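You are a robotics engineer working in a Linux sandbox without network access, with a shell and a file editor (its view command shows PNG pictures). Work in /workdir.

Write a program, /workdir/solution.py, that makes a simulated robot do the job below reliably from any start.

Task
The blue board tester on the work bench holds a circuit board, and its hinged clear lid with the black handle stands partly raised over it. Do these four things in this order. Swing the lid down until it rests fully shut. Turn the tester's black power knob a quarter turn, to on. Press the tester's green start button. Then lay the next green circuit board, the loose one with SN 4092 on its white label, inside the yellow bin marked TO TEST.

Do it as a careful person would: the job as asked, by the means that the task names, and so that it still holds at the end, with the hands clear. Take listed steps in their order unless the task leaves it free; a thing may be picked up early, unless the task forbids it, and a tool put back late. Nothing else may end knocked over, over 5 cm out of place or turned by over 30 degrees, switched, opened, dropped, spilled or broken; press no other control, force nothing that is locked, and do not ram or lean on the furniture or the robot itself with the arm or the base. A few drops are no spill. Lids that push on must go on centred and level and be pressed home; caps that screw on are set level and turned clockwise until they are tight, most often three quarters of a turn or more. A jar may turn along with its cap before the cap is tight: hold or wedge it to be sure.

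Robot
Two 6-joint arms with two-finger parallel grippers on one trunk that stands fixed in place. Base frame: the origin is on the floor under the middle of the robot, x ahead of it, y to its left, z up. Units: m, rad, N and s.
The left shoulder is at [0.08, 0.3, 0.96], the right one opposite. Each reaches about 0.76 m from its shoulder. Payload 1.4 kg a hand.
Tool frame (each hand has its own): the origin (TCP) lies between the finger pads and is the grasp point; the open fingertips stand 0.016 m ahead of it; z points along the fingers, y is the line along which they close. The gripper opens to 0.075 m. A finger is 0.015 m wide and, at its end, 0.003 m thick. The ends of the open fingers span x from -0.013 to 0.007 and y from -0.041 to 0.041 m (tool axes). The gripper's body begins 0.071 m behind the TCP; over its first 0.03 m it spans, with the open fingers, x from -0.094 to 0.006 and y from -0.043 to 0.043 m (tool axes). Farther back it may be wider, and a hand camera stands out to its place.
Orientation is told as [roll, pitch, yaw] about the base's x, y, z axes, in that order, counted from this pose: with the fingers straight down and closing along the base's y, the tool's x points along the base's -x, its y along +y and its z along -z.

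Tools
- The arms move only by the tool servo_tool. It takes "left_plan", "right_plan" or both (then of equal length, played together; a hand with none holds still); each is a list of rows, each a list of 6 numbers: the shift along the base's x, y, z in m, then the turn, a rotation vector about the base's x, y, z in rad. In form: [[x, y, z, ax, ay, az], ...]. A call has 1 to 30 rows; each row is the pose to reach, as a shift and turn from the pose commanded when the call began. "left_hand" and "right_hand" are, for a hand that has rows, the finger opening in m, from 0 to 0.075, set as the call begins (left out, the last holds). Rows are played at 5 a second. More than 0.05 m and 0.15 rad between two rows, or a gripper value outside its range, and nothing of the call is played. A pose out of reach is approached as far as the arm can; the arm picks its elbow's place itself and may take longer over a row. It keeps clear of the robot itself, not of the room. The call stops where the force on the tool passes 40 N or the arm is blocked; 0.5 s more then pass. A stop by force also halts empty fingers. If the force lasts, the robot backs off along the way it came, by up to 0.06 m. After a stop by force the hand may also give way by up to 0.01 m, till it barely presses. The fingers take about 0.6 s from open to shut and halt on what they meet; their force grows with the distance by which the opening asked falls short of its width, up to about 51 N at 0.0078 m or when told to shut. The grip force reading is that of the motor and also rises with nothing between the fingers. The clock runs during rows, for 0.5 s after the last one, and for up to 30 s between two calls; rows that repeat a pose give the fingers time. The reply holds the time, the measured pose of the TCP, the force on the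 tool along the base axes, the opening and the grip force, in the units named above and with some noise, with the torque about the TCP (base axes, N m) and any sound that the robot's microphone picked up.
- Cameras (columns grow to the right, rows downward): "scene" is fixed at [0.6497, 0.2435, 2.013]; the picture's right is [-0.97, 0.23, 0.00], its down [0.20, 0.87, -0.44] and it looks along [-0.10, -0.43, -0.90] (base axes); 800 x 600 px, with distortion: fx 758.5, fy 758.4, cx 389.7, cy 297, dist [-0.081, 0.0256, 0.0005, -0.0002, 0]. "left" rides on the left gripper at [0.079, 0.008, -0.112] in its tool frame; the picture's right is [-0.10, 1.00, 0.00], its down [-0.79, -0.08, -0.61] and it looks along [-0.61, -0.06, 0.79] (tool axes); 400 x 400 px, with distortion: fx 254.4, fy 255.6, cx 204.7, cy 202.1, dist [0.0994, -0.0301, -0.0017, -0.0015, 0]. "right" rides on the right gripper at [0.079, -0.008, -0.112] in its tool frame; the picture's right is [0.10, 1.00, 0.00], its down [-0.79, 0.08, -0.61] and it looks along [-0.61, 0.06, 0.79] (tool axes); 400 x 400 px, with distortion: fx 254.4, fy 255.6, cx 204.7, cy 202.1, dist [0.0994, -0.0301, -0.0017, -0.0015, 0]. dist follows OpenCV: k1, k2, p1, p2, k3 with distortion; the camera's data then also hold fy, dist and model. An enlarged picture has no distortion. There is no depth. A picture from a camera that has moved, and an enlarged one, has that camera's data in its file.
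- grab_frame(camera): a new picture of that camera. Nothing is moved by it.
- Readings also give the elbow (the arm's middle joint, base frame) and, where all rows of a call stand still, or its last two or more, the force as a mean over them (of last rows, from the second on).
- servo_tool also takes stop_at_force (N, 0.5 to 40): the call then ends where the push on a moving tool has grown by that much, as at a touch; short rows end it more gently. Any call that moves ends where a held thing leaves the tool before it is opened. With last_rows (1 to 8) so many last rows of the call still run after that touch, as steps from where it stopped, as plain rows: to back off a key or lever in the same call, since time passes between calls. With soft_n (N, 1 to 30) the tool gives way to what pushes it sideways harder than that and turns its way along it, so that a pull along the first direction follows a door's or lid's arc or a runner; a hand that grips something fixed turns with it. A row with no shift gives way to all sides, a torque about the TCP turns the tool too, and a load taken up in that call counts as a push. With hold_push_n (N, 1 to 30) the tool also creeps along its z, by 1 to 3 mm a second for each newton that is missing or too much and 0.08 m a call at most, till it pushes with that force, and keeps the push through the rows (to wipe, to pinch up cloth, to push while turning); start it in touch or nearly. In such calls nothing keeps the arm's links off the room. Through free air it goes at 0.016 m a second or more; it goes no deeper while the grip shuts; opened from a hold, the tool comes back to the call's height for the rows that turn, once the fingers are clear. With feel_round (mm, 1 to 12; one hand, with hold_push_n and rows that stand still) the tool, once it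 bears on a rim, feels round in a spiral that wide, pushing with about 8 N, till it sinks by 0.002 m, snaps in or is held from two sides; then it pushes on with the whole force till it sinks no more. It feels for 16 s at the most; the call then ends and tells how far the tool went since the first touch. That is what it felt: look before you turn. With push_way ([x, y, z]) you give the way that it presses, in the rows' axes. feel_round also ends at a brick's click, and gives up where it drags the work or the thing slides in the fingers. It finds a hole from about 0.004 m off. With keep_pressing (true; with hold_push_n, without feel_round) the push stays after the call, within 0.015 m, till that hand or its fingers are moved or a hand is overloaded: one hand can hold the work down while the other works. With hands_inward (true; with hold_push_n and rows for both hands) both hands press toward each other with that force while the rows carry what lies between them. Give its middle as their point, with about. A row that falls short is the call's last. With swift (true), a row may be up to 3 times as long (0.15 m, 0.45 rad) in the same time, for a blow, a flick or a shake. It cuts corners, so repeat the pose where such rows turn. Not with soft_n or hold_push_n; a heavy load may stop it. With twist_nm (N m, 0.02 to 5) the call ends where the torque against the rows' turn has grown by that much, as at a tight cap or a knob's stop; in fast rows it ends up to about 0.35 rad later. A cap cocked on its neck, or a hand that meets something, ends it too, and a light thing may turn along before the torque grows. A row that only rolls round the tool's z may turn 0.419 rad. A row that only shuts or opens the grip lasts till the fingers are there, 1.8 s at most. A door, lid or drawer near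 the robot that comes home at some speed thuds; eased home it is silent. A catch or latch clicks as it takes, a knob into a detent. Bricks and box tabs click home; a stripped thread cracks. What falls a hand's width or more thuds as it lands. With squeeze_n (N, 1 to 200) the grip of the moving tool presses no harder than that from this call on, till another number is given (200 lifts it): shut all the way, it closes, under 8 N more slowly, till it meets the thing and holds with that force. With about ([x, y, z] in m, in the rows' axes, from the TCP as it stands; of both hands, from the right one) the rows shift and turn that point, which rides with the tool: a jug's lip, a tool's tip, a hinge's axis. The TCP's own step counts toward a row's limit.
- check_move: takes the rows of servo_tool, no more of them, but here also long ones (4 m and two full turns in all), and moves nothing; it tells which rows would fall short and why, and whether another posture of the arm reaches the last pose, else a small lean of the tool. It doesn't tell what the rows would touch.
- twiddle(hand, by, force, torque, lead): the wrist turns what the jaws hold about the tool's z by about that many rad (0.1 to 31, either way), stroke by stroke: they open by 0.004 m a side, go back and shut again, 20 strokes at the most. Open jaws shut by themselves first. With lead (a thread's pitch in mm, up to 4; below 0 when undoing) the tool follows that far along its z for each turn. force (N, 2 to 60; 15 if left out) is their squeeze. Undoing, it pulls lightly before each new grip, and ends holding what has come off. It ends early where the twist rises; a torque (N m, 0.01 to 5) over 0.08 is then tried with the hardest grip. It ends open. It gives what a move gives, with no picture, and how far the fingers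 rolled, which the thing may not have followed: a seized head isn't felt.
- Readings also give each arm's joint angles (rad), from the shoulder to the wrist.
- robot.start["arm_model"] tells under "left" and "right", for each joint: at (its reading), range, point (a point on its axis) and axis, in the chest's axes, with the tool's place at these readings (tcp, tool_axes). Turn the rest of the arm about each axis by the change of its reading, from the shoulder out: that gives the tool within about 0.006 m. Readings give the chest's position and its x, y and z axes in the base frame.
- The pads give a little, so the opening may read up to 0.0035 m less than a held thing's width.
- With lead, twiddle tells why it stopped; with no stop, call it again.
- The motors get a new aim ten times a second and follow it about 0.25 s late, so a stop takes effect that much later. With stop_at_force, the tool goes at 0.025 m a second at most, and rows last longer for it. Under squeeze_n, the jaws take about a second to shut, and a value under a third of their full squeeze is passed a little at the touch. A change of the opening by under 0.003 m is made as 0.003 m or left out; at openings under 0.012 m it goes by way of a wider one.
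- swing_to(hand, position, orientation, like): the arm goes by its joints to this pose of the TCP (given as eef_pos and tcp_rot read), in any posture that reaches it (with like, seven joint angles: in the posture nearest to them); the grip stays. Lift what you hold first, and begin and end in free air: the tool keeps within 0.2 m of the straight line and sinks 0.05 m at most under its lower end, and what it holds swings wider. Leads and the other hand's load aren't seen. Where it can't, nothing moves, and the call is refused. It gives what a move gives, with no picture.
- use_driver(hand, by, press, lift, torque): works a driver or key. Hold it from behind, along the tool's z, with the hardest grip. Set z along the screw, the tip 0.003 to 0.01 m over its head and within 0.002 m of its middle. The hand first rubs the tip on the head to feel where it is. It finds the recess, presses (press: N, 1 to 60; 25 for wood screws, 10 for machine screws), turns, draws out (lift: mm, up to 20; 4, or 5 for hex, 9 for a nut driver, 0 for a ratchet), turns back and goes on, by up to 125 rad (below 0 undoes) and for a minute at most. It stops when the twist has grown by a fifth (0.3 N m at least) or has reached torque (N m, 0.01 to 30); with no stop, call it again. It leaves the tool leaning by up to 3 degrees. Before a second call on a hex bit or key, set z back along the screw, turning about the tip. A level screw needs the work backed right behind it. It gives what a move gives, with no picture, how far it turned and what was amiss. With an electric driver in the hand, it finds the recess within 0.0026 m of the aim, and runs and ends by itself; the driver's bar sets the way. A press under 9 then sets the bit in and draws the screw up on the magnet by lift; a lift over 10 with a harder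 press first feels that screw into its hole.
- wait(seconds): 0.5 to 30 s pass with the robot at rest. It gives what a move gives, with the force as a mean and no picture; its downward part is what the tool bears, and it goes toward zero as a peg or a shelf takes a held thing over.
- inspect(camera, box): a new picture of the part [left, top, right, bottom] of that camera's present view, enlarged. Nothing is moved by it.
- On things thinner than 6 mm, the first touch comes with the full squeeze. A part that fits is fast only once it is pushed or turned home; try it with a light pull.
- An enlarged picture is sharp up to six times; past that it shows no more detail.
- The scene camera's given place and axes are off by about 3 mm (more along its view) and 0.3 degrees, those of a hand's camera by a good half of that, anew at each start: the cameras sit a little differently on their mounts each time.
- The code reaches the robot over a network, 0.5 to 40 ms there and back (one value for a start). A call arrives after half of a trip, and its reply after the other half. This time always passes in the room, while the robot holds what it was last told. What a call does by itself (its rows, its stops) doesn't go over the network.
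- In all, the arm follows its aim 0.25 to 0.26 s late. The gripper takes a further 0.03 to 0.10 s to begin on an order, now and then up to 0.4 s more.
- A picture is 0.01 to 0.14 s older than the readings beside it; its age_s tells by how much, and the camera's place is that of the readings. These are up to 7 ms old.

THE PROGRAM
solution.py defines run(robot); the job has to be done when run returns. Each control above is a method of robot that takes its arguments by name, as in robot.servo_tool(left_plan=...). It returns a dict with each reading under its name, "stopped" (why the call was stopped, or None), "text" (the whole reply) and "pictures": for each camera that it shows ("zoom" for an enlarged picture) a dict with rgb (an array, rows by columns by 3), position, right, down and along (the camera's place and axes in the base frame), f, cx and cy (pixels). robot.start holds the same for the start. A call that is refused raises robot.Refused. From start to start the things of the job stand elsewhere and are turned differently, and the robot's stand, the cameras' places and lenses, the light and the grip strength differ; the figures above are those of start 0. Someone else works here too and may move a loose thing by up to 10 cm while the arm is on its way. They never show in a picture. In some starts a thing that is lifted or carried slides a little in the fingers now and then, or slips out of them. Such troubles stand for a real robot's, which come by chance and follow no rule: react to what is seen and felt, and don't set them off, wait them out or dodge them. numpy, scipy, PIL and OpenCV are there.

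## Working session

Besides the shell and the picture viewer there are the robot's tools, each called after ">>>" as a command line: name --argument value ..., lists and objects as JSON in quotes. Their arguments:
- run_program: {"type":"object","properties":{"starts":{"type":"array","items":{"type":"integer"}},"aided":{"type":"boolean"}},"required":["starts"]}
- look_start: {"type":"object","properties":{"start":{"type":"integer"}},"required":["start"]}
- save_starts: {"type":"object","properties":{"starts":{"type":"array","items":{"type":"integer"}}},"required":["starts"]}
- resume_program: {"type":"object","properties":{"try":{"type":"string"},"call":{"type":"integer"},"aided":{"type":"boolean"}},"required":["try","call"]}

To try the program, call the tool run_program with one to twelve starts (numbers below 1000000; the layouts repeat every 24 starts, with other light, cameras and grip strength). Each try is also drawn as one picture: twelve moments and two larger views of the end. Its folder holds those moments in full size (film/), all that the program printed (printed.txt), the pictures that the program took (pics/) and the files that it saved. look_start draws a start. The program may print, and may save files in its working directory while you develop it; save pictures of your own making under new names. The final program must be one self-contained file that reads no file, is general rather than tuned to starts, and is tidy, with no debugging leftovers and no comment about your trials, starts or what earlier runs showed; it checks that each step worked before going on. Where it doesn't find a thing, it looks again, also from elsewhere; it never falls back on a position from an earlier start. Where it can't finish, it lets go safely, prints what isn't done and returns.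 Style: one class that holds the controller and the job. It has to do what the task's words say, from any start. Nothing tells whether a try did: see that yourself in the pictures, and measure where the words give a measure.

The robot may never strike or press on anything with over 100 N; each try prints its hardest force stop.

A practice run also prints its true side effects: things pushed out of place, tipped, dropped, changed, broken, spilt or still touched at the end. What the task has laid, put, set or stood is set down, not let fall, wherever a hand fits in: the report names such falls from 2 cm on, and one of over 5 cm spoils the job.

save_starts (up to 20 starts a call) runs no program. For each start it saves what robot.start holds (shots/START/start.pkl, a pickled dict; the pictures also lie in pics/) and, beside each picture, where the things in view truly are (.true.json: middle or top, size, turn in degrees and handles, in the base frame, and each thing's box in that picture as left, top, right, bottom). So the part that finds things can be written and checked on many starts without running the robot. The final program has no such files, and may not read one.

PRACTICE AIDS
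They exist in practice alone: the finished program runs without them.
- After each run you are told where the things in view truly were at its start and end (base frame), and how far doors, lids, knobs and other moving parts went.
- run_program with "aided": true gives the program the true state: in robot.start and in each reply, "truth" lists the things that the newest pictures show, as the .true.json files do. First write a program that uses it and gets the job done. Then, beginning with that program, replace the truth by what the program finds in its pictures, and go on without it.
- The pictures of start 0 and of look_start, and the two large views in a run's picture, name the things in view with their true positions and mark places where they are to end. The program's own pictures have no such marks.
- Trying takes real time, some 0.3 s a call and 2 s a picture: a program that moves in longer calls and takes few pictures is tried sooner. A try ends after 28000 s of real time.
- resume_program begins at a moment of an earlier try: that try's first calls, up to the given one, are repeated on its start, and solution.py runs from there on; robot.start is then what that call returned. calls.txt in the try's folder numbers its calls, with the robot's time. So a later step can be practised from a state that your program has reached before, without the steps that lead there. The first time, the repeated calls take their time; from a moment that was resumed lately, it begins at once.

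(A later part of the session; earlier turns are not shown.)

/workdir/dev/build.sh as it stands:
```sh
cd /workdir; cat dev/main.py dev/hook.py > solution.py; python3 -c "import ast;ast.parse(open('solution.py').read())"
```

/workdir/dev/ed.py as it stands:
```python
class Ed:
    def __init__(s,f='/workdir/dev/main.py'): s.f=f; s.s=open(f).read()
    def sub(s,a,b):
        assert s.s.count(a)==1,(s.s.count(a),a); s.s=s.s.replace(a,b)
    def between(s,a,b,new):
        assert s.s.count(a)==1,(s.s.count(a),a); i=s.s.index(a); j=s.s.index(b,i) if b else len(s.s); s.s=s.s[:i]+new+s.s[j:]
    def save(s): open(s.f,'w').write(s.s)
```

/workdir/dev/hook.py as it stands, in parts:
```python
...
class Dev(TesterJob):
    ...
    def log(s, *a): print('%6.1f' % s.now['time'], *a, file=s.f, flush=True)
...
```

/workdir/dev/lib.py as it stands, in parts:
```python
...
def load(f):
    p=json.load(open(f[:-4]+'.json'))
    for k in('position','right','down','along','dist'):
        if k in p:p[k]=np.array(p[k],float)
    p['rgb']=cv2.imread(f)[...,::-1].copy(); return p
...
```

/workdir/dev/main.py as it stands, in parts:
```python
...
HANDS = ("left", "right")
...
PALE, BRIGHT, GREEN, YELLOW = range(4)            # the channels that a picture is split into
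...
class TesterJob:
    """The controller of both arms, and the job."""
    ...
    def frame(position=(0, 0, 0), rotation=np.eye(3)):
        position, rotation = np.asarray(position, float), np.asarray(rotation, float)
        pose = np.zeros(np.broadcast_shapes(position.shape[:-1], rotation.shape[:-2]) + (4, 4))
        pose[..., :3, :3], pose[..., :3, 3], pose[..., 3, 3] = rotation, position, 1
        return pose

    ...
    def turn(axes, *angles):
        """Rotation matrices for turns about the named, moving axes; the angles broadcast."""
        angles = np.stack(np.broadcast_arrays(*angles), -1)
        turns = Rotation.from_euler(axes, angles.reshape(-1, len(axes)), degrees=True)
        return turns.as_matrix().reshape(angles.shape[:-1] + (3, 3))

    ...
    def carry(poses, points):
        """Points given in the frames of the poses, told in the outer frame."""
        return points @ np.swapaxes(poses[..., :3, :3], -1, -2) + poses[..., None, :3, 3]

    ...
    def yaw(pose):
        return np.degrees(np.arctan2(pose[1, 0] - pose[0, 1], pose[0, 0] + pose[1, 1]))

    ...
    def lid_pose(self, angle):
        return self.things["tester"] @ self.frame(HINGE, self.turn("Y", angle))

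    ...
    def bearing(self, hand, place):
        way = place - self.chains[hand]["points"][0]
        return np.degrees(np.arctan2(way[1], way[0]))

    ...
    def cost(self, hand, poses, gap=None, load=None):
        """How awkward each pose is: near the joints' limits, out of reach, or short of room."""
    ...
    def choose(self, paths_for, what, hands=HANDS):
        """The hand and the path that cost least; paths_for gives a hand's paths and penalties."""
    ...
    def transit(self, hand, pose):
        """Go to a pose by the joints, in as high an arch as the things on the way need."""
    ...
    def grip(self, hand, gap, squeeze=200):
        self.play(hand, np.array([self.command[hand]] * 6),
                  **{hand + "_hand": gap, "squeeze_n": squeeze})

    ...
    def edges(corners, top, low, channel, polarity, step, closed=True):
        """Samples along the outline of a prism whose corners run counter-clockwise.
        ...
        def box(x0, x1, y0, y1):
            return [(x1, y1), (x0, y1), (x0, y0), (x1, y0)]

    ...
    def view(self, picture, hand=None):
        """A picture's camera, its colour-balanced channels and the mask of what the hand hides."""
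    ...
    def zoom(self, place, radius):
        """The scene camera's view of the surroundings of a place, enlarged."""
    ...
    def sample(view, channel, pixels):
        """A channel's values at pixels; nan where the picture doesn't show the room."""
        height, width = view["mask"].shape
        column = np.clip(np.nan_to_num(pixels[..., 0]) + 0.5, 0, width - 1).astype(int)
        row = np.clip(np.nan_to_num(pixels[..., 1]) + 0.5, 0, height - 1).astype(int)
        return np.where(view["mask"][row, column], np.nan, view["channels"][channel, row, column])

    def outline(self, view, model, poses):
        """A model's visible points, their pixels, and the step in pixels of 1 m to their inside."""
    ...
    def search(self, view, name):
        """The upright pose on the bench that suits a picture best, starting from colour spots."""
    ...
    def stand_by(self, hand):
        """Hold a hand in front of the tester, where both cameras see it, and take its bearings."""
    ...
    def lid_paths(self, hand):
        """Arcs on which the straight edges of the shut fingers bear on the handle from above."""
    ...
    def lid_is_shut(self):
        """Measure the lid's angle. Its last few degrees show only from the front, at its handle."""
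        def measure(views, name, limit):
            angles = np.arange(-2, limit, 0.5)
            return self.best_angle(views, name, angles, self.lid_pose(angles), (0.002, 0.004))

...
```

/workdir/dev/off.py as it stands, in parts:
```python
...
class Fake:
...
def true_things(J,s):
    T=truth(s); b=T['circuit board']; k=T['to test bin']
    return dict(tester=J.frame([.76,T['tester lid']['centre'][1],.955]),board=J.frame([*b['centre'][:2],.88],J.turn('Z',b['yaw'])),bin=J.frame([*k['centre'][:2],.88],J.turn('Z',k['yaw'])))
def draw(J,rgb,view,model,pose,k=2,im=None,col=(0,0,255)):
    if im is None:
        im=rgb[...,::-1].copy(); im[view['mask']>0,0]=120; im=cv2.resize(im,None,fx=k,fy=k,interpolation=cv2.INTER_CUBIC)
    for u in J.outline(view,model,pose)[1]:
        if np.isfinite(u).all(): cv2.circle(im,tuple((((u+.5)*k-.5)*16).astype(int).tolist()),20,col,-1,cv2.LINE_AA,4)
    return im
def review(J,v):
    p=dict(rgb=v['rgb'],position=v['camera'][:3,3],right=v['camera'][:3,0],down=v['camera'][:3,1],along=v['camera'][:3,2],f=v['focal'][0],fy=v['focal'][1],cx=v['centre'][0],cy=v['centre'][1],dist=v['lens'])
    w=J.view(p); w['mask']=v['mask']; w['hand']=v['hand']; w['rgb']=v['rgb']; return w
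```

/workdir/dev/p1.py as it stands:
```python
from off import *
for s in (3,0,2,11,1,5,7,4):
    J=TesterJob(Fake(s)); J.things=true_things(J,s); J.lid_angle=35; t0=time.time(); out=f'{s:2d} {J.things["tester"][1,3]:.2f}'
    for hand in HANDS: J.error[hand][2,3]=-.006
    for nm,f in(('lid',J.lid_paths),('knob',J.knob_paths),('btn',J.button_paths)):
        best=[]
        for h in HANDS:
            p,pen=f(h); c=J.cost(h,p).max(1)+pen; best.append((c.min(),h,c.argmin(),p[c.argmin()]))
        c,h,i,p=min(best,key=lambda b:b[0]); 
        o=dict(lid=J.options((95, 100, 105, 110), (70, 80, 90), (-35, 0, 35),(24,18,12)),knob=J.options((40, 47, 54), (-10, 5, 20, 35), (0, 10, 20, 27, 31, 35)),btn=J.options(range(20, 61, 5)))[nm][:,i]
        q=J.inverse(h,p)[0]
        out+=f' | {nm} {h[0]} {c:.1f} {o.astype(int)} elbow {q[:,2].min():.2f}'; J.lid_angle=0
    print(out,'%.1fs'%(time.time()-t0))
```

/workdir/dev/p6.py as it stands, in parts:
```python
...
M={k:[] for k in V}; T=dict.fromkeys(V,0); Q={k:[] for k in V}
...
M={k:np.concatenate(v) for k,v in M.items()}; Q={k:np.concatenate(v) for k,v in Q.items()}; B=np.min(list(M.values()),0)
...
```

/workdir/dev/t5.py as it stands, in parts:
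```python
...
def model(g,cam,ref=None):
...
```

View /workdir/dev/m.png

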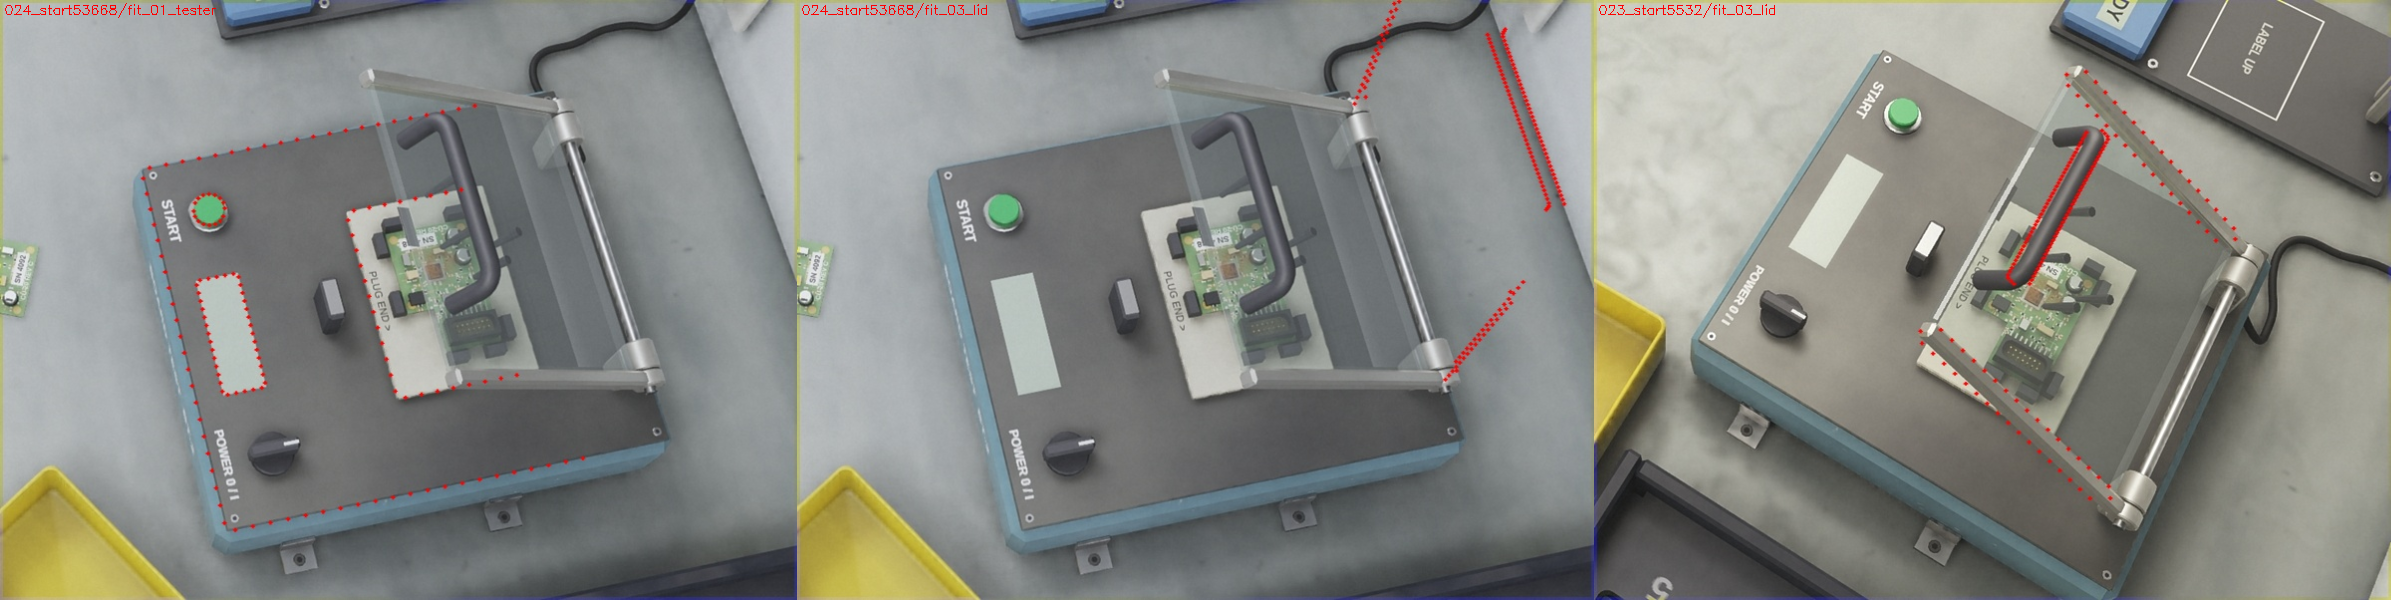

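```bash
cd /workdir/dev; cat > v14.py <<'E'
from off import *
import glob,re,os,json
J=TesterJob(Fake(0)); data=[]
for d in sorted(glob.glob('../runs/01[4-9]_*'))+sorted(glob.glob('../runs/02[1-9]_*')):
    if not os.path.exists(d+'/log.txt') or not os.path.exists(d+'/fit_01.pkl') or d[8:11] in('017','018'): continue
    L=open(d+'/log.txt').read().split('\n')
    F=pickle.load(open(d+'/fit_01.pkl','rb'))
    if F['name']!='tester' or F['view']['hand']: continue
    T=J.frame(F['pose'][:3,3],J.turn('Z',J.yaw(F['pose']))); item=dict(name=d[8:],s0=(F['view'],T))
    def nxt(i):
        for l in L[i:]:
            m=re.search(r'FIT (\d+) tester (left|right)',l)
            if m: G=pickle.load(open(f'{d}/fit_{int(m.group(1)):02d}.pkl','rb')); return G['view'],G['pose']
    if nxt(0): item['h0']=nxt(0)
    c=[i for i,l in enumerate(L) if 'click' in l and 'shut_lid' in l]
    if c:
        item['h1']=nxt(c[0]); zs=[]
        for f in sorted(glob.glob(d+'/pics/*_zoom.json')):
            p=json.load(open(f))
            if abs(p['f']/F['view']['focal'][0]-1)<.03: zs.append((f,p))
        f,p=zs[-1]; p['rgb']=cv2.imread(f[:-4]+'png')[...,::-1]; v=J.view(p); v['rgb']=p['rgb']; del v['channels']
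        if len(zs)>=4: item['s1']=(v,T)
    data.append(item)
pickle.dump(data,open('lids.pkl','wb')); print(len(data),{k:sum(k in i for i in data) for k in('s0','h0','s1','h1')})
E
python3 v14.py; cat > v15.py <<'E'
from off import *
J=TesterJob(Fake(0)); data=pickle.load(open('lids.pkl','rb')); A=np.arange(-2,100,.5); M=J.models['lid']; rail=M[:,7]>0
D=[]
for it in data:
    o=dict(name=it['name'])
    for k in('s0','h0','s1','h1'):
        if k in it:
            v=review(J,it[k][0]); J.things['tester']=it[k][1]; _,px,inw=J.outline(v,M,J.lid_pose(A)); o[k]={}
            for sp in(.001,.002,.004):
                i,u=(J.sample(v,BRIGHT,px+s*sp*inw) for s in(1,-1)); o[k][sp]=(np.nan_to_num((i-u)*M[:,7]),np.nan_to_num((i-u)/(i+u)*M[:,7]))
    D.append(o)
pickle.dump(D,open('lids2.pkl','wb'))
E
python3 v15.py; cat > v16.py <<'E'
from off import *
J=TesterJob(Fake(0)); D=pickle.load(open('lids2.pkl','rb')); A=np.arange(-2,100,.5); M=J.models['lid']; rail=M[:,7]>0
print(len(M),rail.sum())
def mk(sat,absr,absh,spans,rel=0):
    def f(o):
        s=0
        for sp in spans:
            c=np.clip(o[sp][rel]/sat,-1,1); c=np.where(np.where(rail,absr,absh),abs(c),c); s=s+c.mean(1)
        return s/len(spans)
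    return f
V={}
for rel,sats in((0,(1,.5,.25)),(1,(.2,.1,.05))):
  for sat in sats:
    for ar,ah in((0,0),(1,0),(1,1)):
        for spans in((.002,.004),(.002,)): V[(rel,sat,ar,ah,spans)]=mk(sat,ar,ah,spans,rel)
for k,f in V.items():
    out=f'{str(k):32s}'
    for keys,t in((('s0',),35),(('h0',),35),(('s0','h0'),35),(('s1','h1'),0)):
        ms=[];es=[]
        for o in D:
            if all(x in o for x in keys):
                s=sum(f(o[x]) for x in keys)/len(keys); near=abs(A-t)<8; ms.append(s[near].max()-s[~near].max()); es.append(abs(A[near][s[near].argmax()]-t))
        ms=np.array(ms); out+=f' | bad {(ms<0).sum()} min {ms.min():5.2f} med {np.median(ms):.2f} e {max(es):.1f}'
    print(out)
E
python3 v16.py
```

```text
67 {'s0': 67, 'h0': 66, 's1': 51, 'h1': 66}
162 72
(0, 1, 0, 0, (0.002, 0.004))     | bad 1 min -0.01 med 0.28 e 0.5 | bad 22 min -0.12 med 0.02 e 7.5 | bad 1 min -0.00 med 0.18 e 0.5 | bad 0 min  0.12 med 0.33 e 5.5
(0, 1, 0, 0, (0.002,))           | bad 0 min  0.04 med 0.33 e 3.5 | bad 29 min -0.11 med 0.01 e 7.5 | bad 0 min  0.01 med 0.19 e 4.0 | bad 0 min  0.17 med 0.35 e 5.5
(0, 1, 1, 0, (0.002, 0.004))     | bad 0 min  0.05 med 0.20 e 3.0 | bad 31 min -0.15 med 0.00 e 7.5 | bad 0 min  0.06 med 0.17 e 0.5 | bad 0 min  0.19 med 0.37 e 1.0
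(0, 1, 1, 0, (0.002,))           | bad 0 min  0.09 med 0.24 e 0.5 | bad 31 min -0.16 med 0.00 e 7.5 | bad 0 min  0.07 med 0.18 e 0.5 | bad 0 min  0.22 med 0.39 e 0.5
(0, 1, 1, 1, (0.002, 0.004))     | bad 0 min  0.08 med 0.17 e 3.0 | bad 49 min -0.18 med -0.03 e 7.5 | bad 0 min  0.01 med 0.12 e 3.0 | bad 0 min  0.22 med 0.31 e 2.0
(0, 1, 1, 1, (0.002,))           | bad 0 min  0.09 med 0.21 e 1.5 | bad 45 min -0.18 med -0.03 e 7.5 | bad 0 min  0.03 med 0.14 e 1.5 | bad 0 min  0.24 med 0.32 e 1.5
(0, 0.5, 0, 0, (0.002, 0.004))   | bad 3 min -0.01 med 0.34 e 3.0 | bad 21 min -0.13 med 0.04 e 7.5 | bad 0 min  0.03 med 0.21 e 3.0 | bad 0 min  0.12 med 0.35 e 5.5
(0, 0.5, 0, 0, (0.002,))         | bad 0 min  0.05 med 0.38 e 4.0 | bad 18 min -0.12 med 0.03 e 7.5 | bad 0 min  0.03 med 0.22 e 4.0 | bad 0 min  0.18 med 0.36 e 5.5
(0, 0.5, 1, 0, (0.002, 0.004))   | bad 0 min  0.07 med 0.22 e 3.5 | bad 32 min -0.15 med 0.00 e 7.5 | bad 0 min  0.08 med 0.19 e 3.0 | bad 0 min  0.22 med 0.41 e 1.0
(0, 0.5, 1, 0, (0.002,))         | bad 0 min  0.08 med 0.27 e 3.0 | bad 29 min -0.13 med 0.00 e 7.5 | bad 0 min  0.09 med 0.22 e 3.0 | bad 0 min  0.23 med 0.43 e 1.0
(0, 0.5, 1, 1, (0.002, 0.004))   | bad 0 min  0.06 med 0.19 e 4.5 | bad 54 min -0.21 med -0.06 e 7.5 | bad 0 min  0.03 med 0.13 e 3.0 | bad 0 min  0.24 med 0.36 e 1.0
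(0, 0.5, 1, 1, (0.002,))         | bad 0 min  0.08 med 0.23 e 3.0 | bad 49 min -0.18 med -0.04 e 7.5 | bad 0 min  0.04 med 0.17 e 3.0 | bad 0 min  0.24 med 0.37 e 1.0
(0, 0.25, 0, 0, (0.002, 0.004))  | bad 3 min -0.04 med 0.34 e 3.0 | bad 17 min -0.11 med 0.03 e 7.5 | bad 0 min  0.02 med 0.21 e 3.0 | bad 0 min  0.14 med 0.35 e 5.5
(0, 0.25, 0, 0, (0.002,))        | bad 1 min -0.04 med 0.37 e 4.0 | bad 19 min -0.13 med 0.03 e 7.5 | bad 0 min  0.02 med 0.22 e 4.0 | bad 0 min  0.16 med 0.33 e 5.5
(0, 0.25, 1, 0, (0.002, 0.004))  | bad 1 min -0.02 med 0.19 e 3.0 | bad 52 min -0.23 med -0.02 e 7.5 | bad 0 min  0.04 med 0.16 e 3.0 | bad 0 min  0.23 med 0.39 e 1.0
(0, 0.25, 1, 0, (0.002,))        | bad 0 min  0.05 med 0.18 e 3.0 | bad 44 min -0.19 med -0.02 e 7.5 | bad 0 min  0.05 med 0.18 e 3.0 | bad 0 min  0.25 med 0.41 e 1.0
(0, 0.25, 1, 1, (0.002, 0.004))  | bad 0 min  0.05 med 0.14 e 4.5 | bad 61 min -0.28 med -0.12 e 7.5 | bad 0 min  0.01 med 0.10 e 3.0 | bad 0 min  0.26 med 0.35 e 1.0
(0, 0.25, 1, 1, (0.002,))        | bad 0 min  0.06 med 0.18 e 2.5 | bad 59 min -0.27 med -0.10 e 7.5 | bad 0 min  0.02 med 0.13 e 2.0 | bad 0 min  0.26 med 0.38 e 1.0
(1, 0.2, 0, 0, (0.002, 0.004))   | bad 0 min  0.04 med 0.30 e 0.5 | bad 20 min -0.10 med 0.02 e 7.5 | bad 0 min  0.03 med 0.19 e 0.5 | bad 0 min  0.10 med 0.33 e 5.0
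(1, 0.2, 0, 0, (0.002,))         | bad 0 min  0.06 med 0.34 e 3.5 | bad 26 min -0.09 med 0.01 e 7.5 | bad 0 min  0.02 med 0.19 e 4.0 | bad 0 min  0.14 med 0.35 e 0.5
(1, 0.2, 1, 0, (0.002, 0.004))   | bad 0 min  0.08 med 0.20 e 2.5 | bad 25 min -0.13 med 0.01 e 7.5 | bad 0 min  0.09 med 0.17 e 0.5 | bad 0 min  0.13 med 0.32 e 0.5
(1, 0.2, 1, 0, (0.002,))         | bad 0 min  0.11 med 0.25 e 0.5 | bad 28 min -0.13 med 0.01 e 7.5 | bad 0 min  0.08 med 0.19 e 0.5 | bad 0 min  0.17 med 0.36 e 0.5
(1, 0.2, 1, 1, (0.002, 0.004))   | bad 0 min  0.08 med 0.18 e 3.0 | bad 37 min -0.16 med -0.01 e 7.5 | bad 0 min  0.02 med 0.14 e 3.0 | bad 0 min  0.16 med 0.29 e 2.0
(1, 0.2, 1, 1, (0.002,))         | bad 0 min  0.14 med 0.23 e 3.0 | bad 38 min -0.16 med -0.01 e 7.5 | bad 0 min  0.06 med 0.15 e 3.0 | bad 0 min  0.19 med 0.31 e 1.5
(1, 0.1, 0, 0, (0.002, 0.004))   | bad 1 min -0.01 med 0.36 e 3.0 | bad 18 min -0.10 med 0.04 e 7.5 | bad 0 min  0.03 med 0.21 e 1.0 | bad 0 min  0.12 med 0.37 e 4.5
(1, 0.1, 0, 0, (0.002,))         | bad 0 min  0.07 med 0.39 e 3.5 | bad 18 min -0.09 med 0.03 e 7.5 | bad 0 min  0.05 med 0.22 e 4.0 | bad 0 min  0.16 med 0.38 e 5.5
(1, 0.1, 1, 0, (0.002, 0.004))   | bad 0 min  0.08 med 0.21 e 3.0 | bad 26 min -0.13 med 0.01 e 7.5 | bad 0 min  0.09 med 0.20 e 3.0 | bad 0 min  0.19 med 0.38 e 1.0
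(1, 0.1, 1, 0, (0.002,))         | bad 0 min  0.08 med 0.26 e 3.0 | bad 25 min -0.13 med 0.01 e 7.5 | bad 0 min  0.11 med 0.22 e 3.0 | bad 0 min  0.20 med 0.40 e 0.5
(1, 0.1, 1, 1, (0.002, 0.004))   | bad 0 min  0.06 med 0.21 e 4.5 | bad 49 min -0.18 med -0.03 e 7.5 | bad 0 min  0.04 med 0.15 e 3.0 | bad 0 min  0.23 med 0.35 e 1.0
(1, 0.1, 1, 1, (0.002,))         | bad 0 min  0.08 med 0.25 e 3.0 | bad 42 min -0.16 med -0.02 e 7.5 | bad 0 min  0.05 med 0.18 e 0.5 | bad 0 min  0.24 med 0.37 e 1.0
(1, 0.05, 0, 0, (0.002, 0.004))  | bad 3 min -0.04 med 0.35 e 3.0 | bad 17 min -0.12 med 0.03 e 7.5 | bad 0 min  0.03 med 0.21 e 3.0 | bad 0 min  0.13 med 0.35 e 5.5
(1, 0.05, 0, 0, (0.002,))        | bad 1 min -0.06 med 0.37 e 4.0 | bad 17 min -0.13 med 0.03 e 7.5 | bad 0 min  0.03 med 0.23 e 4.0 | bad 0 min  0.16 med 0.34 e 5.5
(1, 0.05, 1, 0, (0.002, 0.004))  | bad 1 min -0.01 med 0.19 e 3.0 | bad 45 min -0.19 med -0.01 e 7.5 | bad 0 min  0.05 med 0.17 e 3.0 | bad 0 min  0.22 med 0.38 e 1.0
(1, 0.05, 1, 0, (0.002,))        | bad 0 min  0.04 med 0.18 e 3.0 | bad 36 min -0.15 med -0.01 e 7.5 | bad 0 min  0.06 med 0.18 e 3.0 | bad 0 min  0.23 med 0.40 e 1.0
(1, 0.05, 1, 1, (0.002, 0.004))  | bad 0 min  0.05 med 0.15 e 3.0 | bad 55 min -0.23 med -0.08 e 7.5 | bad 0 min  0.02 med 0.12 e 3.0 | bad 0 min  0.26 med 0.36 e 1.0
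(1, 0.05, 1, 1, (0.002,))        | bad 0 min  0.06 med 0.18 e 3.0 | bad 54 min -0.21 med -0.06 e 7.5 | bad 0 min  0.03 med 0.15 e 2.0 | bad 0 min  0.25 med 0.39 e 1.0
```

```bash
cd /workdir/dev; cat > v17.py <<'E'
from off import *
J=TesterJob(Fake(0)); data=pickle.load(open('lids.pkl','rb')); ims=[]
for it in data[3::9][:8]:
    v,T=it['h0']; J.things['tester']=T; v=dict(v,mask=v['mask']*0); im=draw(J,v['rgb'],v,J.models['lid'][::2],J.lid_pose(35),2); ims.append(cv2.resize(im[100:700,150:650],None,fx=1,fy=1))
cv2.imwrite('m.png',np.vstack([np.hstack(ims[:4]),np.hstack(ims[4:])]))
J=TesterJob(Fake(0))
for s in (3,11,1):
    J=TesterJob(Fake(s)); J.things=true_things(J,s); out=''
    for a in (20,35,40,45,50,55,60):
        J.lid_angle=a; out+=' %d: %.1f'%(a,min((J.cost(h,J.lid_paths(h)[0]).max(1)+J.lid_paths(h)[1]).min() for h in HANDS))
    print(s,out)
E
python3 v17.py
```

```text
3  20: 0.6 35: 0.8 40: 1.0 45: 2.9 50: 11.4 55: 32.6 60: 55.7
11  20: 1.5 35: 1.8 40: 4.0 45: 12.7 50: 33.8 55: 56.4 60: 79.5
1  20: 1.0 35: 1.3 40: 2.0 45: 7.1 50: 22.3 55: 44.3 60: 67.3
```

View /workdir/dev/m.png

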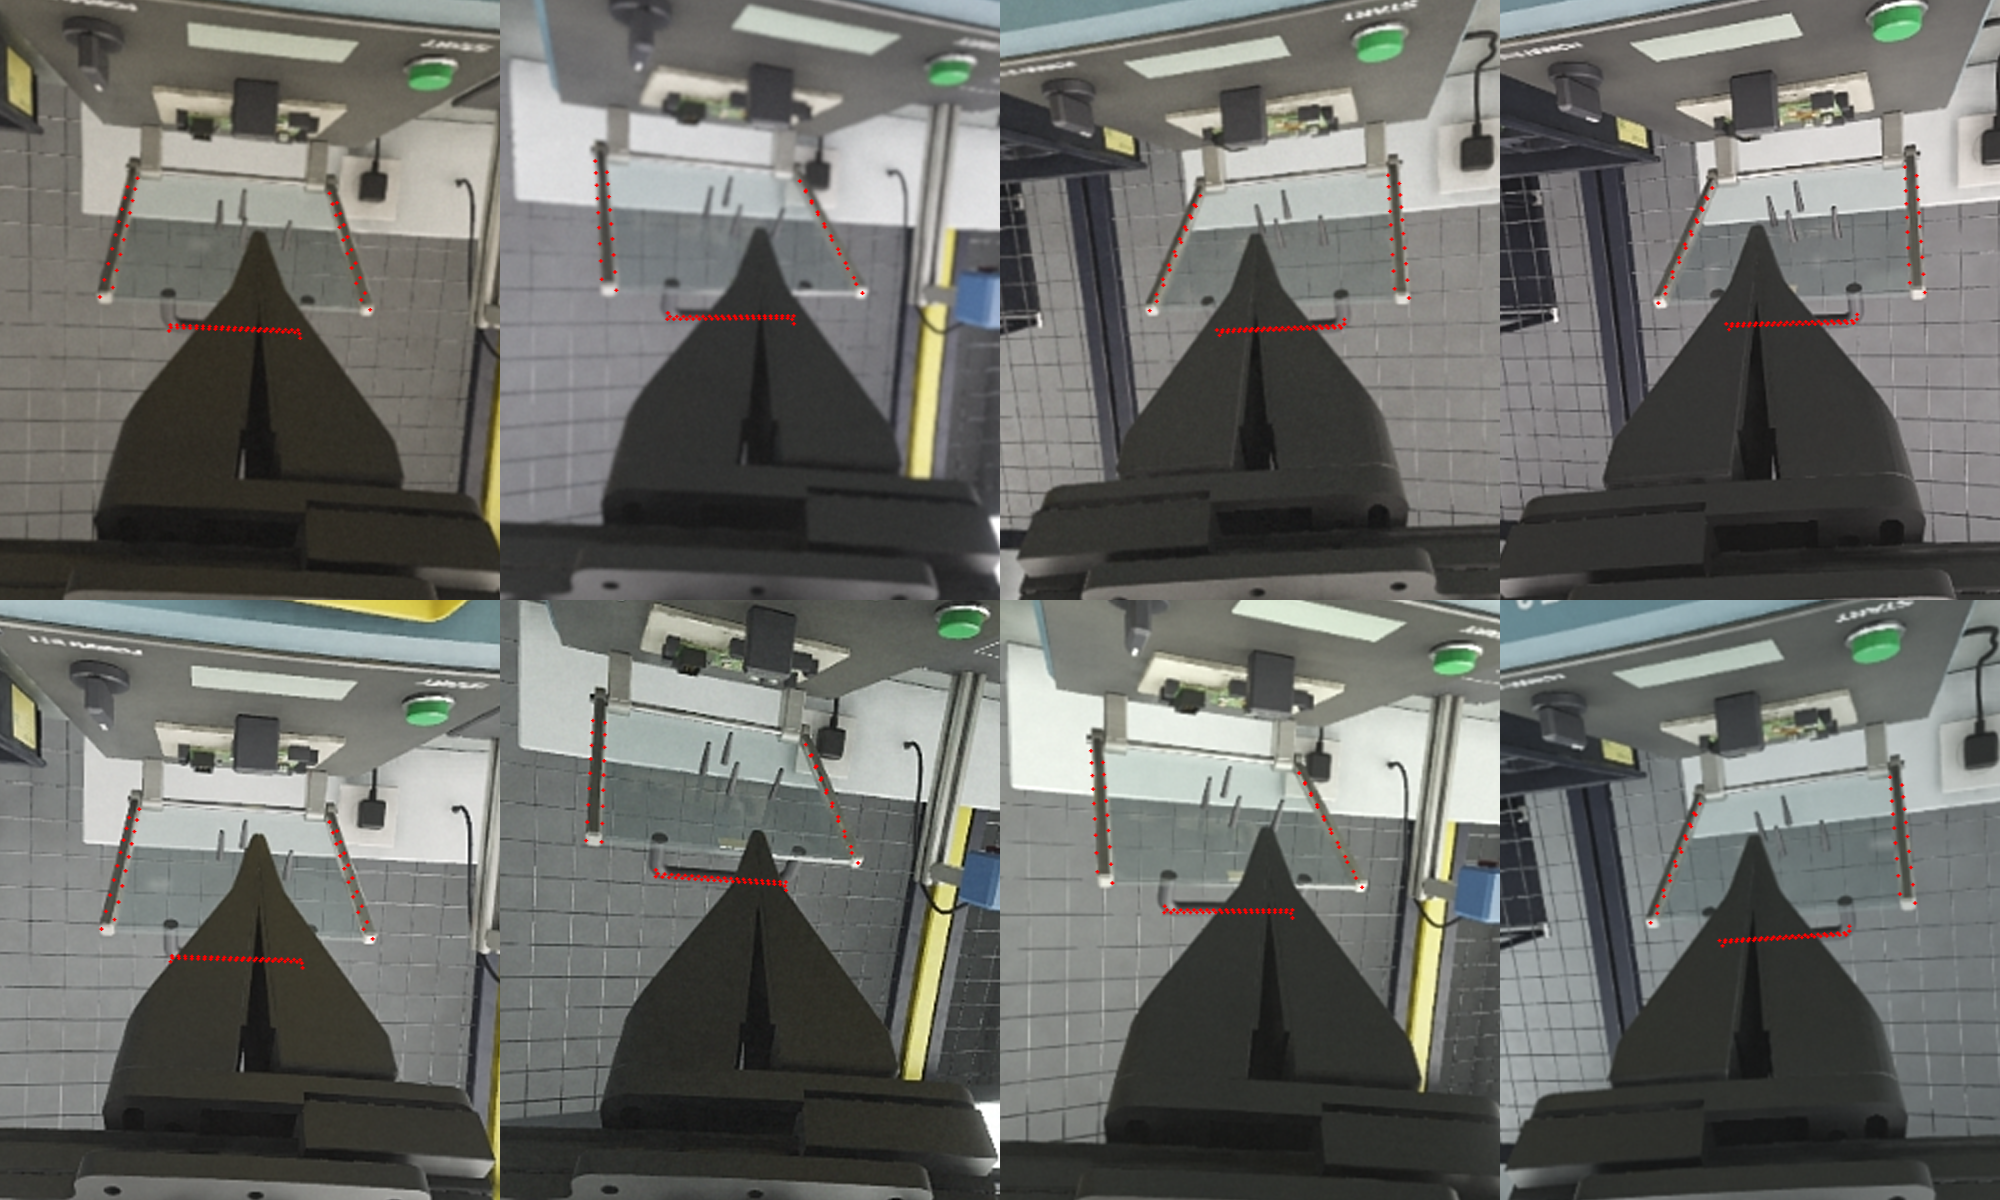

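```bash
cd /workdir/dev; cat > v16.py <<'E'
from off import *
J=TesterJob(Fake(0)); D=pickle.load(open('lids2.pkl','rb')); A=np.arange(-2,100,.5); M=J.models['lid']; rail=M[:,7]>0
def mk(sat,absr,wr,spans,rel=0):
    def f(o):
        s=0
        for sp in spans:
            c=np.clip(o[sp][rel]/sat,-1,1); c=np.where(rail&bool(absr),abs(c),c); w=np.where(rail,wr,1.); s=s+c@w/w.sum()
        return s/len(spans)
    return f
V={}
for rel,sats in((0,(1,.5)),(1,(.15,))):
  for sat in sats:
    for ar,wr in((0,1),(0,0),(1,1),(1,2)):
        for spans in((.002,.004),(.002,),(.001,.002)): V[(rel,sat,ar,wr,spans)]=mk(sat,ar,wr,spans,rel)
for k,f in V.items():
    out=f'{str(k):34s}'
    for keys,t in((('s0',),35),(('s0','h0'),35),(('s1',),0),(('s1','h1'),0)):
        ms=[];es=[]
        for o in D:
            if all(x in o for x in keys):
                s=sum(f(o[x]) for x in keys); near=abs(A-t)<8; ms.append(s[near].max()-s[~near&(A<55)].max()); es.append(abs(A[near][s[near].argmax()]-t))
        ms=np.array(ms); out+=f' | {ms.min():5.2f} {np.median(ms):.2f} e {max(es):.1f}'
    print(out)
E
python3 v16.py
```

```text
(0, 1, 0, 1, (0.002, 0.004))       |  0.03 0.33 e 0.5 | -0.00 0.37 e 0.5 | -0.01 0.44 e 7.5 |  0.24 0.75 e 5.5
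(0, 1, 0, 1, (0.002,))             |  0.04 0.35 e 3.5 |  0.02 0.38 e 4.0 |  0.04 0.48 e 6.0 |  0.35 0.80 e 5.5
(0, 1, 0, 1, (0.001, 0.002))       |  0.03 0.28 e 0.5 | -0.02 0.33 e 3.5 |  0.07 0.40 e 7.0 |  0.29 0.69 e 5.0
(0, 1, 0, 0, (0.002, 0.004))       | -0.08 0.21 e 3.0 | -0.15 0.14 e 3.0 | -0.04 0.32 e 7.5 |  0.37 0.80 e 5.0
(0, 1, 0, 0, (0.002,))             |  0.03 0.24 e 0.5 | -0.11 0.19 e 0.5 | -0.02 0.35 e 7.5 |  0.47 0.93 e 0.5
(0, 1, 0, 0, (0.001, 0.002))       | -0.13 0.15 e 0.5 | -0.15 0.09 e 0.5 | -0.04 0.28 e 7.0 |  0.27 0.73 e 5.0
(0, 1, 1, 1, (0.002, 0.004))       |  0.08 0.26 e 3.0 |  0.16 0.34 e 0.5 | -0.02 0.35 e 7.5 |  0.38 0.81 e 1.0
(0, 1, 1, 1, (0.002,))             |  0.09 0.30 e 0.5 |  0.15 0.36 e 0.5 |  0.04 0.39 e 6.0 |  0.45 0.86 e 0.5
(0, 1, 1, 1, (0.001, 0.002))       |  0.07 0.24 e 0.5 |  0.13 0.32 e 0.5 |  0.08 0.31 e 6.5 |  0.39 0.72 e 0.5
(0, 1, 1, 2, (0.002, 0.004))       |  0.08 0.25 e 3.0 |  0.14 0.36 e 0.5 |  0.00 0.35 e 7.0 |  0.39 0.74 e 1.0
(0, 1, 1, 2, (0.002,))             |  0.05 0.29 e 0.5 |  0.13 0.41 e 0.5 |  0.07 0.38 e 6.0 |  0.44 0.78 e 0.5
(0, 1, 1, 2, (0.001, 0.002))       |  0.09 0.27 e 0.5 |  0.16 0.35 e 0.5 |  0.10 0.33 e 6.5 |  0.39 0.67 e 0.5
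(0, 0.5, 0, 1, (0.002, 0.004))     |  0.01 0.40 e 3.0 |  0.06 0.44 e 3.0 | -0.01 0.52 e 7.5 |  0.23 0.80 e 5.5
(0, 0.5, 0, 1, (0.002,))           |  0.05 0.41 e 4.0 |  0.07 0.47 e 4.0 |  0.03 0.52 e 6.0 |  0.35 0.83 e 5.5
(0, 0.5, 0, 1, (0.001, 0.002))     |  0.04 0.37 e 4.0 |  0.08 0.43 e 4.0 |  0.11 0.45 e 6.5 |  0.17 0.75 e 5.5
(0, 0.5, 0, 0, (0.002, 0.004))     |  0.10 0.32 e 3.5 | -0.04 0.24 e 3.5 | -0.09 0.44 e 7.5 |  0.43 0.95 e 1.0
(0, 0.5, 0, 0, (0.002,))           |  0.09 0.34 e 3.0 | -0.05 0.25 e 3.0 | -0.10 0.44 e 7.5 |  0.47 1.03 e 1.0
(0, 0.5, 0, 0, (0.001, 0.002))     | -0.04 0.26 e 4.0 | -0.11 0.20 e 4.0 |  0.02 0.31 e 7.0 |  0.25 0.76 e 5.0
(0, 0.5, 1, 1, (0.002, 0.004))     |  0.20 0.30 e 3.5 |  0.24 0.41 e 3.0 | -0.01 0.40 e 7.5 |  0.43 0.89 e 1.0
(0, 0.5, 1, 1, (0.002,))           |  0.18 0.34 e 3.0 |  0.21 0.44 e 3.0 |  0.01 0.43 e 7.0 |  0.47 0.95 e 1.0
(0, 0.5, 1, 1, (0.001, 0.002))     |  0.13 0.31 e 3.0 |  0.18 0.40 e 3.0 |  0.09 0.38 e 7.0 |  0.33 0.79 e 0.5
(0, 0.5, 1, 2, (0.002, 0.004))     |  0.15 0.29 e 3.5 |  0.14 0.42 e 3.0 | -0.00 0.35 e 7.5 |  0.43 0.84 e 1.0
(0, 0.5, 1, 2, (0.002,))           |  0.17 0.33 e 3.0 |  0.16 0.47 e 3.0 |  0.05 0.40 e 5.5 |  0.46 0.87 e 1.0
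(0, 0.5, 1, 2, (0.001, 0.002))     |  0.16 0.31 e 3.0 |  0.20 0.43 e 3.0 |  0.10 0.34 e 6.5 |  0.39 0.74 e 0.5
(1, 0.15, 0, 1, (0.002, 0.004))    |  0.04 0.39 e 2.5 |  0.06 0.41 e 1.0 | -0.01 0.48 e 7.5 |  0.19 0.79 e 5.0
(1, 0.15, 0, 1, (0.002,))          |  0.08 0.40 e 3.5 |  0.11 0.43 e 4.0 | -0.01 0.51 e 7.5 |  0.27 0.82 e 5.0
(1, 0.15, 0, 1, (0.001, 0.002))    |  0.07 0.33 e 0.5 |  0.03 0.37 e 4.0 |  0.08 0.42 e 7.0 |  0.25 0.73 e 5.0
(1, 0.15, 0, 0, (0.002, 0.004))    |  0.06 0.27 e 3.0 | -0.10 0.22 e 2.5 | -0.07 0.39 e 7.5 |  0.26 0.86 e 5.0
(1, 0.15, 0, 0, (0.002,))          |  0.13 0.33 e 0.5 | -0.06 0.24 e 0.5 | -0.03 0.37 e 7.5 |  0.33 0.99 e 0.5
(1, 0.15, 0, 0, (0.001, 0.002))    | -0.04 0.21 e 2.5 | -0.12 0.15 e 2.5 |  0.04 0.35 e 7.0 |  0.26 0.72 e 5.0
(1, 0.15, 1, 1, (0.002, 0.004))    |  0.17 0.29 e 2.5 |  0.22 0.40 e 1.0 | -0.01 0.36 e 7.5 |  0.29 0.80 e 1.0
(1, 0.15, 1, 1, (0.002,))          |  0.14 0.34 e 0.5 |  0.19 0.43 e 0.5 | -0.01 0.41 e 7.5 |  0.34 0.86 e 0.5
(1, 0.15, 1, 1, (0.001, 0.002))    |  0.13 0.29 e 0.5 |  0.18 0.37 e 0.5 |  0.07 0.35 e 7.0 |  0.25 0.70 e 0.5
(1, 0.15, 1, 2, (0.002, 0.004))    |  0.13 0.28 e 2.5 |  0.16 0.41 e 1.0 | -0.00 0.35 e 7.5 |  0.30 0.73 e 1.0
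(1, 0.15, 1, 2, (0.002,))          |  0.10 0.31 e 0.5 |  0.17 0.45 e 0.5 |  0.01 0.40 e 6.0 |  0.35 0.76 e 0.5
(1, 0.15, 1, 2, (0.001, 0.002))    |  0.13 0.30 e 0.5 |  0.20 0.40 e 0.5 |  0.08 0.35 e 6.5 |  0.27 0.66 e 0.5
```

```bash
cd /workdir/dev; python3 - <<'E'
from ed import Ed
e=Ed()
e.sub('''HANDLE_RADIUS = 0.0065
''','''HANDLE_RADIUS = 0.0065
LID_RANGE = 50                                    # from shut to where the handle gets out of reach
''')
e.sub('''        side (nan: hidden there), its direction, the channel, and the sign of the inside in it.
''','''        side (nan: hidden there), its direction, the channel, and the sign of the inside in it
        (0: either sign, as for bare metal).
''')
e.sub('''0.005, -0.005, BRIGHT, 1, 0.01),
                edges(box(-0.19, -0.02, -0.105, -0.095), 0.005, -0.005, BRIGHT, 1, 0.01),''','''0.005, -0.005, BRIGHT, 0, 0.01),
                edges(box(-0.19, -0.02, -0.105, -0.095), 0.005, -0.005, BRIGHT, 0, 0.01),''')
e.sub('''        return np.nan_to_num(np.clip((inner - outer) * model[:, 7], -1, 1)).mean(-1)''',
'''        steps = np.where(model[:, 7], (inner - outer) * model[:, 7], 2 * abs(inner - outer))
        return np.nan_to_num(np.clip(steps, -1, 1)).mean(-1)''')
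e.save()
E
cat > v18.py <<'E'
from off import *
J=TesterJob(Fake(0)); D=pickle.load(open('lids2.pkl','rb')); A=np.arange(-2,100,.5); M=J.models['lid']; rail=M[:,7]==0
for gr,gh in((2,1),(2,1.5),(2,2),(1.5,1.5),(3,1.5)):
    out=f'{gr} {gh}'
    f=lambda o:sum(np.clip(np.where(rail,gr*abs(o[sp][0]),gh*o[sp][0]),-1,1).mean(1) for sp in(.002,.004))/2
    for keys,t in((('s0',),35),(('s0','h0'),35),(('s1',),0),(('s1','h1'),0)):
        ms=[];es=[]
        for o in D:
            if all(x in o for x in keys):
                s=sum(f(o[x]) for x in keys); near=abs(A-t)<8; ms.append(s[near].max()-s[~near&(A<50)].max()); es.append(abs(A[near][s[near].argmax()]-t))
        ms=np.array(ms); out+=f' | {ms.min():5.2f} {np.median(ms):.2f} e {max(es):.1f}'
    print(out)
E
python3 v18.py
```

```text
2 1 |  0.16 0.30 e 3.0 |  0.21 0.37 e 0.5 | -0.02 0.36 e 7.5 |  0.39 0.85 e 1.0
2 1.5 |  0.19 0.31 e 3.0 |  0.23 0.40 e 3.0 | -0.03 0.39 e 7.5 |  0.39 0.90 e 1.0
2 2 |  0.20 0.32 e 3.5 |  0.24 0.41 e 3.0 | -0.01 0.41 e 7.5 |  0.43 0.92 e 1.0
1.5 1.5 |  0.20 0.31 e 3.0 |  0.23 0.40 e 3.0 | -0.03 0.41 e 7.5 |  0.40 0.90 e 1.0
3 1.5 |  0.17 0.31 e 3.0 |  0.23 0.38 e 1.0 | -0.03 0.38 e 7.5 |  0.38 0.88 e 1.0
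```

```bash
cd /workdir/dev; python3 - <<'E'
from ed import Ed
e=Ed()
e.sub('''LID_RANGE = 50                                    # from shut to where the handle gets out of reach
''','''LID_RANGE = 50                                    # from shut to where the handle gets out of reach
LID_SWEEP = 36                                    # the hand begins no lower, to be over the handle
''')
e.between('''        angles = np.r_[self.lid_angle, np.linspace''','''        places = self.carry(self.lid_pose(angles)''','''        top = max(self.lid_angle, LID_SWEEP)
        angles = np.r_[top, np.linspace(top, -5, 12)]
        share = np.clip(angles / top, 0, 1)
''')
e.sub('''        angle = measure([self.zoom(self.things["tester"][:3, 3], 0.21)] + fronts, "lid", 100)''',
'''        angle = measure([self.zoom(self.things["tester"][:3, 3], 0.21)] + fronts, "lid", LID_RANGE)''')
e.between('''        hand, _ = self.choose(self.lid_paths, "lid")
''','''        self.transit(hand, path[0] @ self.frame([-0.01''','''        hand = min(HANDS, key=lambda hand: abs(self.bearing(hand, self.things["tester"][:3, 3])))
        self.stand_by(hand)
        if self.lid_is_shut() and attempt:
            return
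        hand, path = self.choose(self.lid_paths, "lid", [hand])
        self.grip(hand, 0)
''')
e.save()
E
awk 'length>100' main.py; python3 p1.py; bash build.sh
```

```text
 3 -0.25 | lid r 0.8 [100  70   0  24] elbow 0.63 | knob r 3.8 [47 20 35] elbow 0.83 | btn r 2.1 [50] elbow 0.63 0.4s
 0 -0.20 | lid r 1.1 [105  70   0  24] elbow 0.71 | knob r 3.9 [54  5 31] elbow 0.61 | btn r 2.0 [55] elbow 0.82 0.3s
 2 -0.15 | lid r 1.3 [105  70   0  24] elbow 0.55 | knob r 4.2 [54  5 31] elbow 0.56 | btn r 2.9 [55] elbow 0.57 0.3s
11 -0.10 | lid r 2.2 [110  70   0  24] elbow 0.39 | knob r 5.5 [54  5 35] elbow 0.63 | btn l 3.5 [60] elbow 0.47 0.3s
 1 0.15 | lid l 1.3 [105  70   0  24] elbow 0.55 | knob l 6.0 [54 35 35] elbow 0.35 | btn l 1.7 [50] elbow 0.81 0.3s
 5 0.15 | lid l 1.3 [105  70   0  24] elbow 0.54 | knob l 6.1 [54 35 35] elbow 0.35 | btn l 1.7 [50] elbow 0.81 0.3s
 7 -0.20 | lid r 1.1 [105  70   0  24] elbow 0.70 | knob r 3.9 [54  5 31] elbow 0.61 | btn r 2.0 [55] elbow 0.81 0.4s
 4 0.15 | lid l 1.3 [105  70   0  24] elbow 0.55 | knob l 6.0 [54 35 35] elbow 0.35 | btn l 1.7 [50] elbow 0.81 0.3s
```

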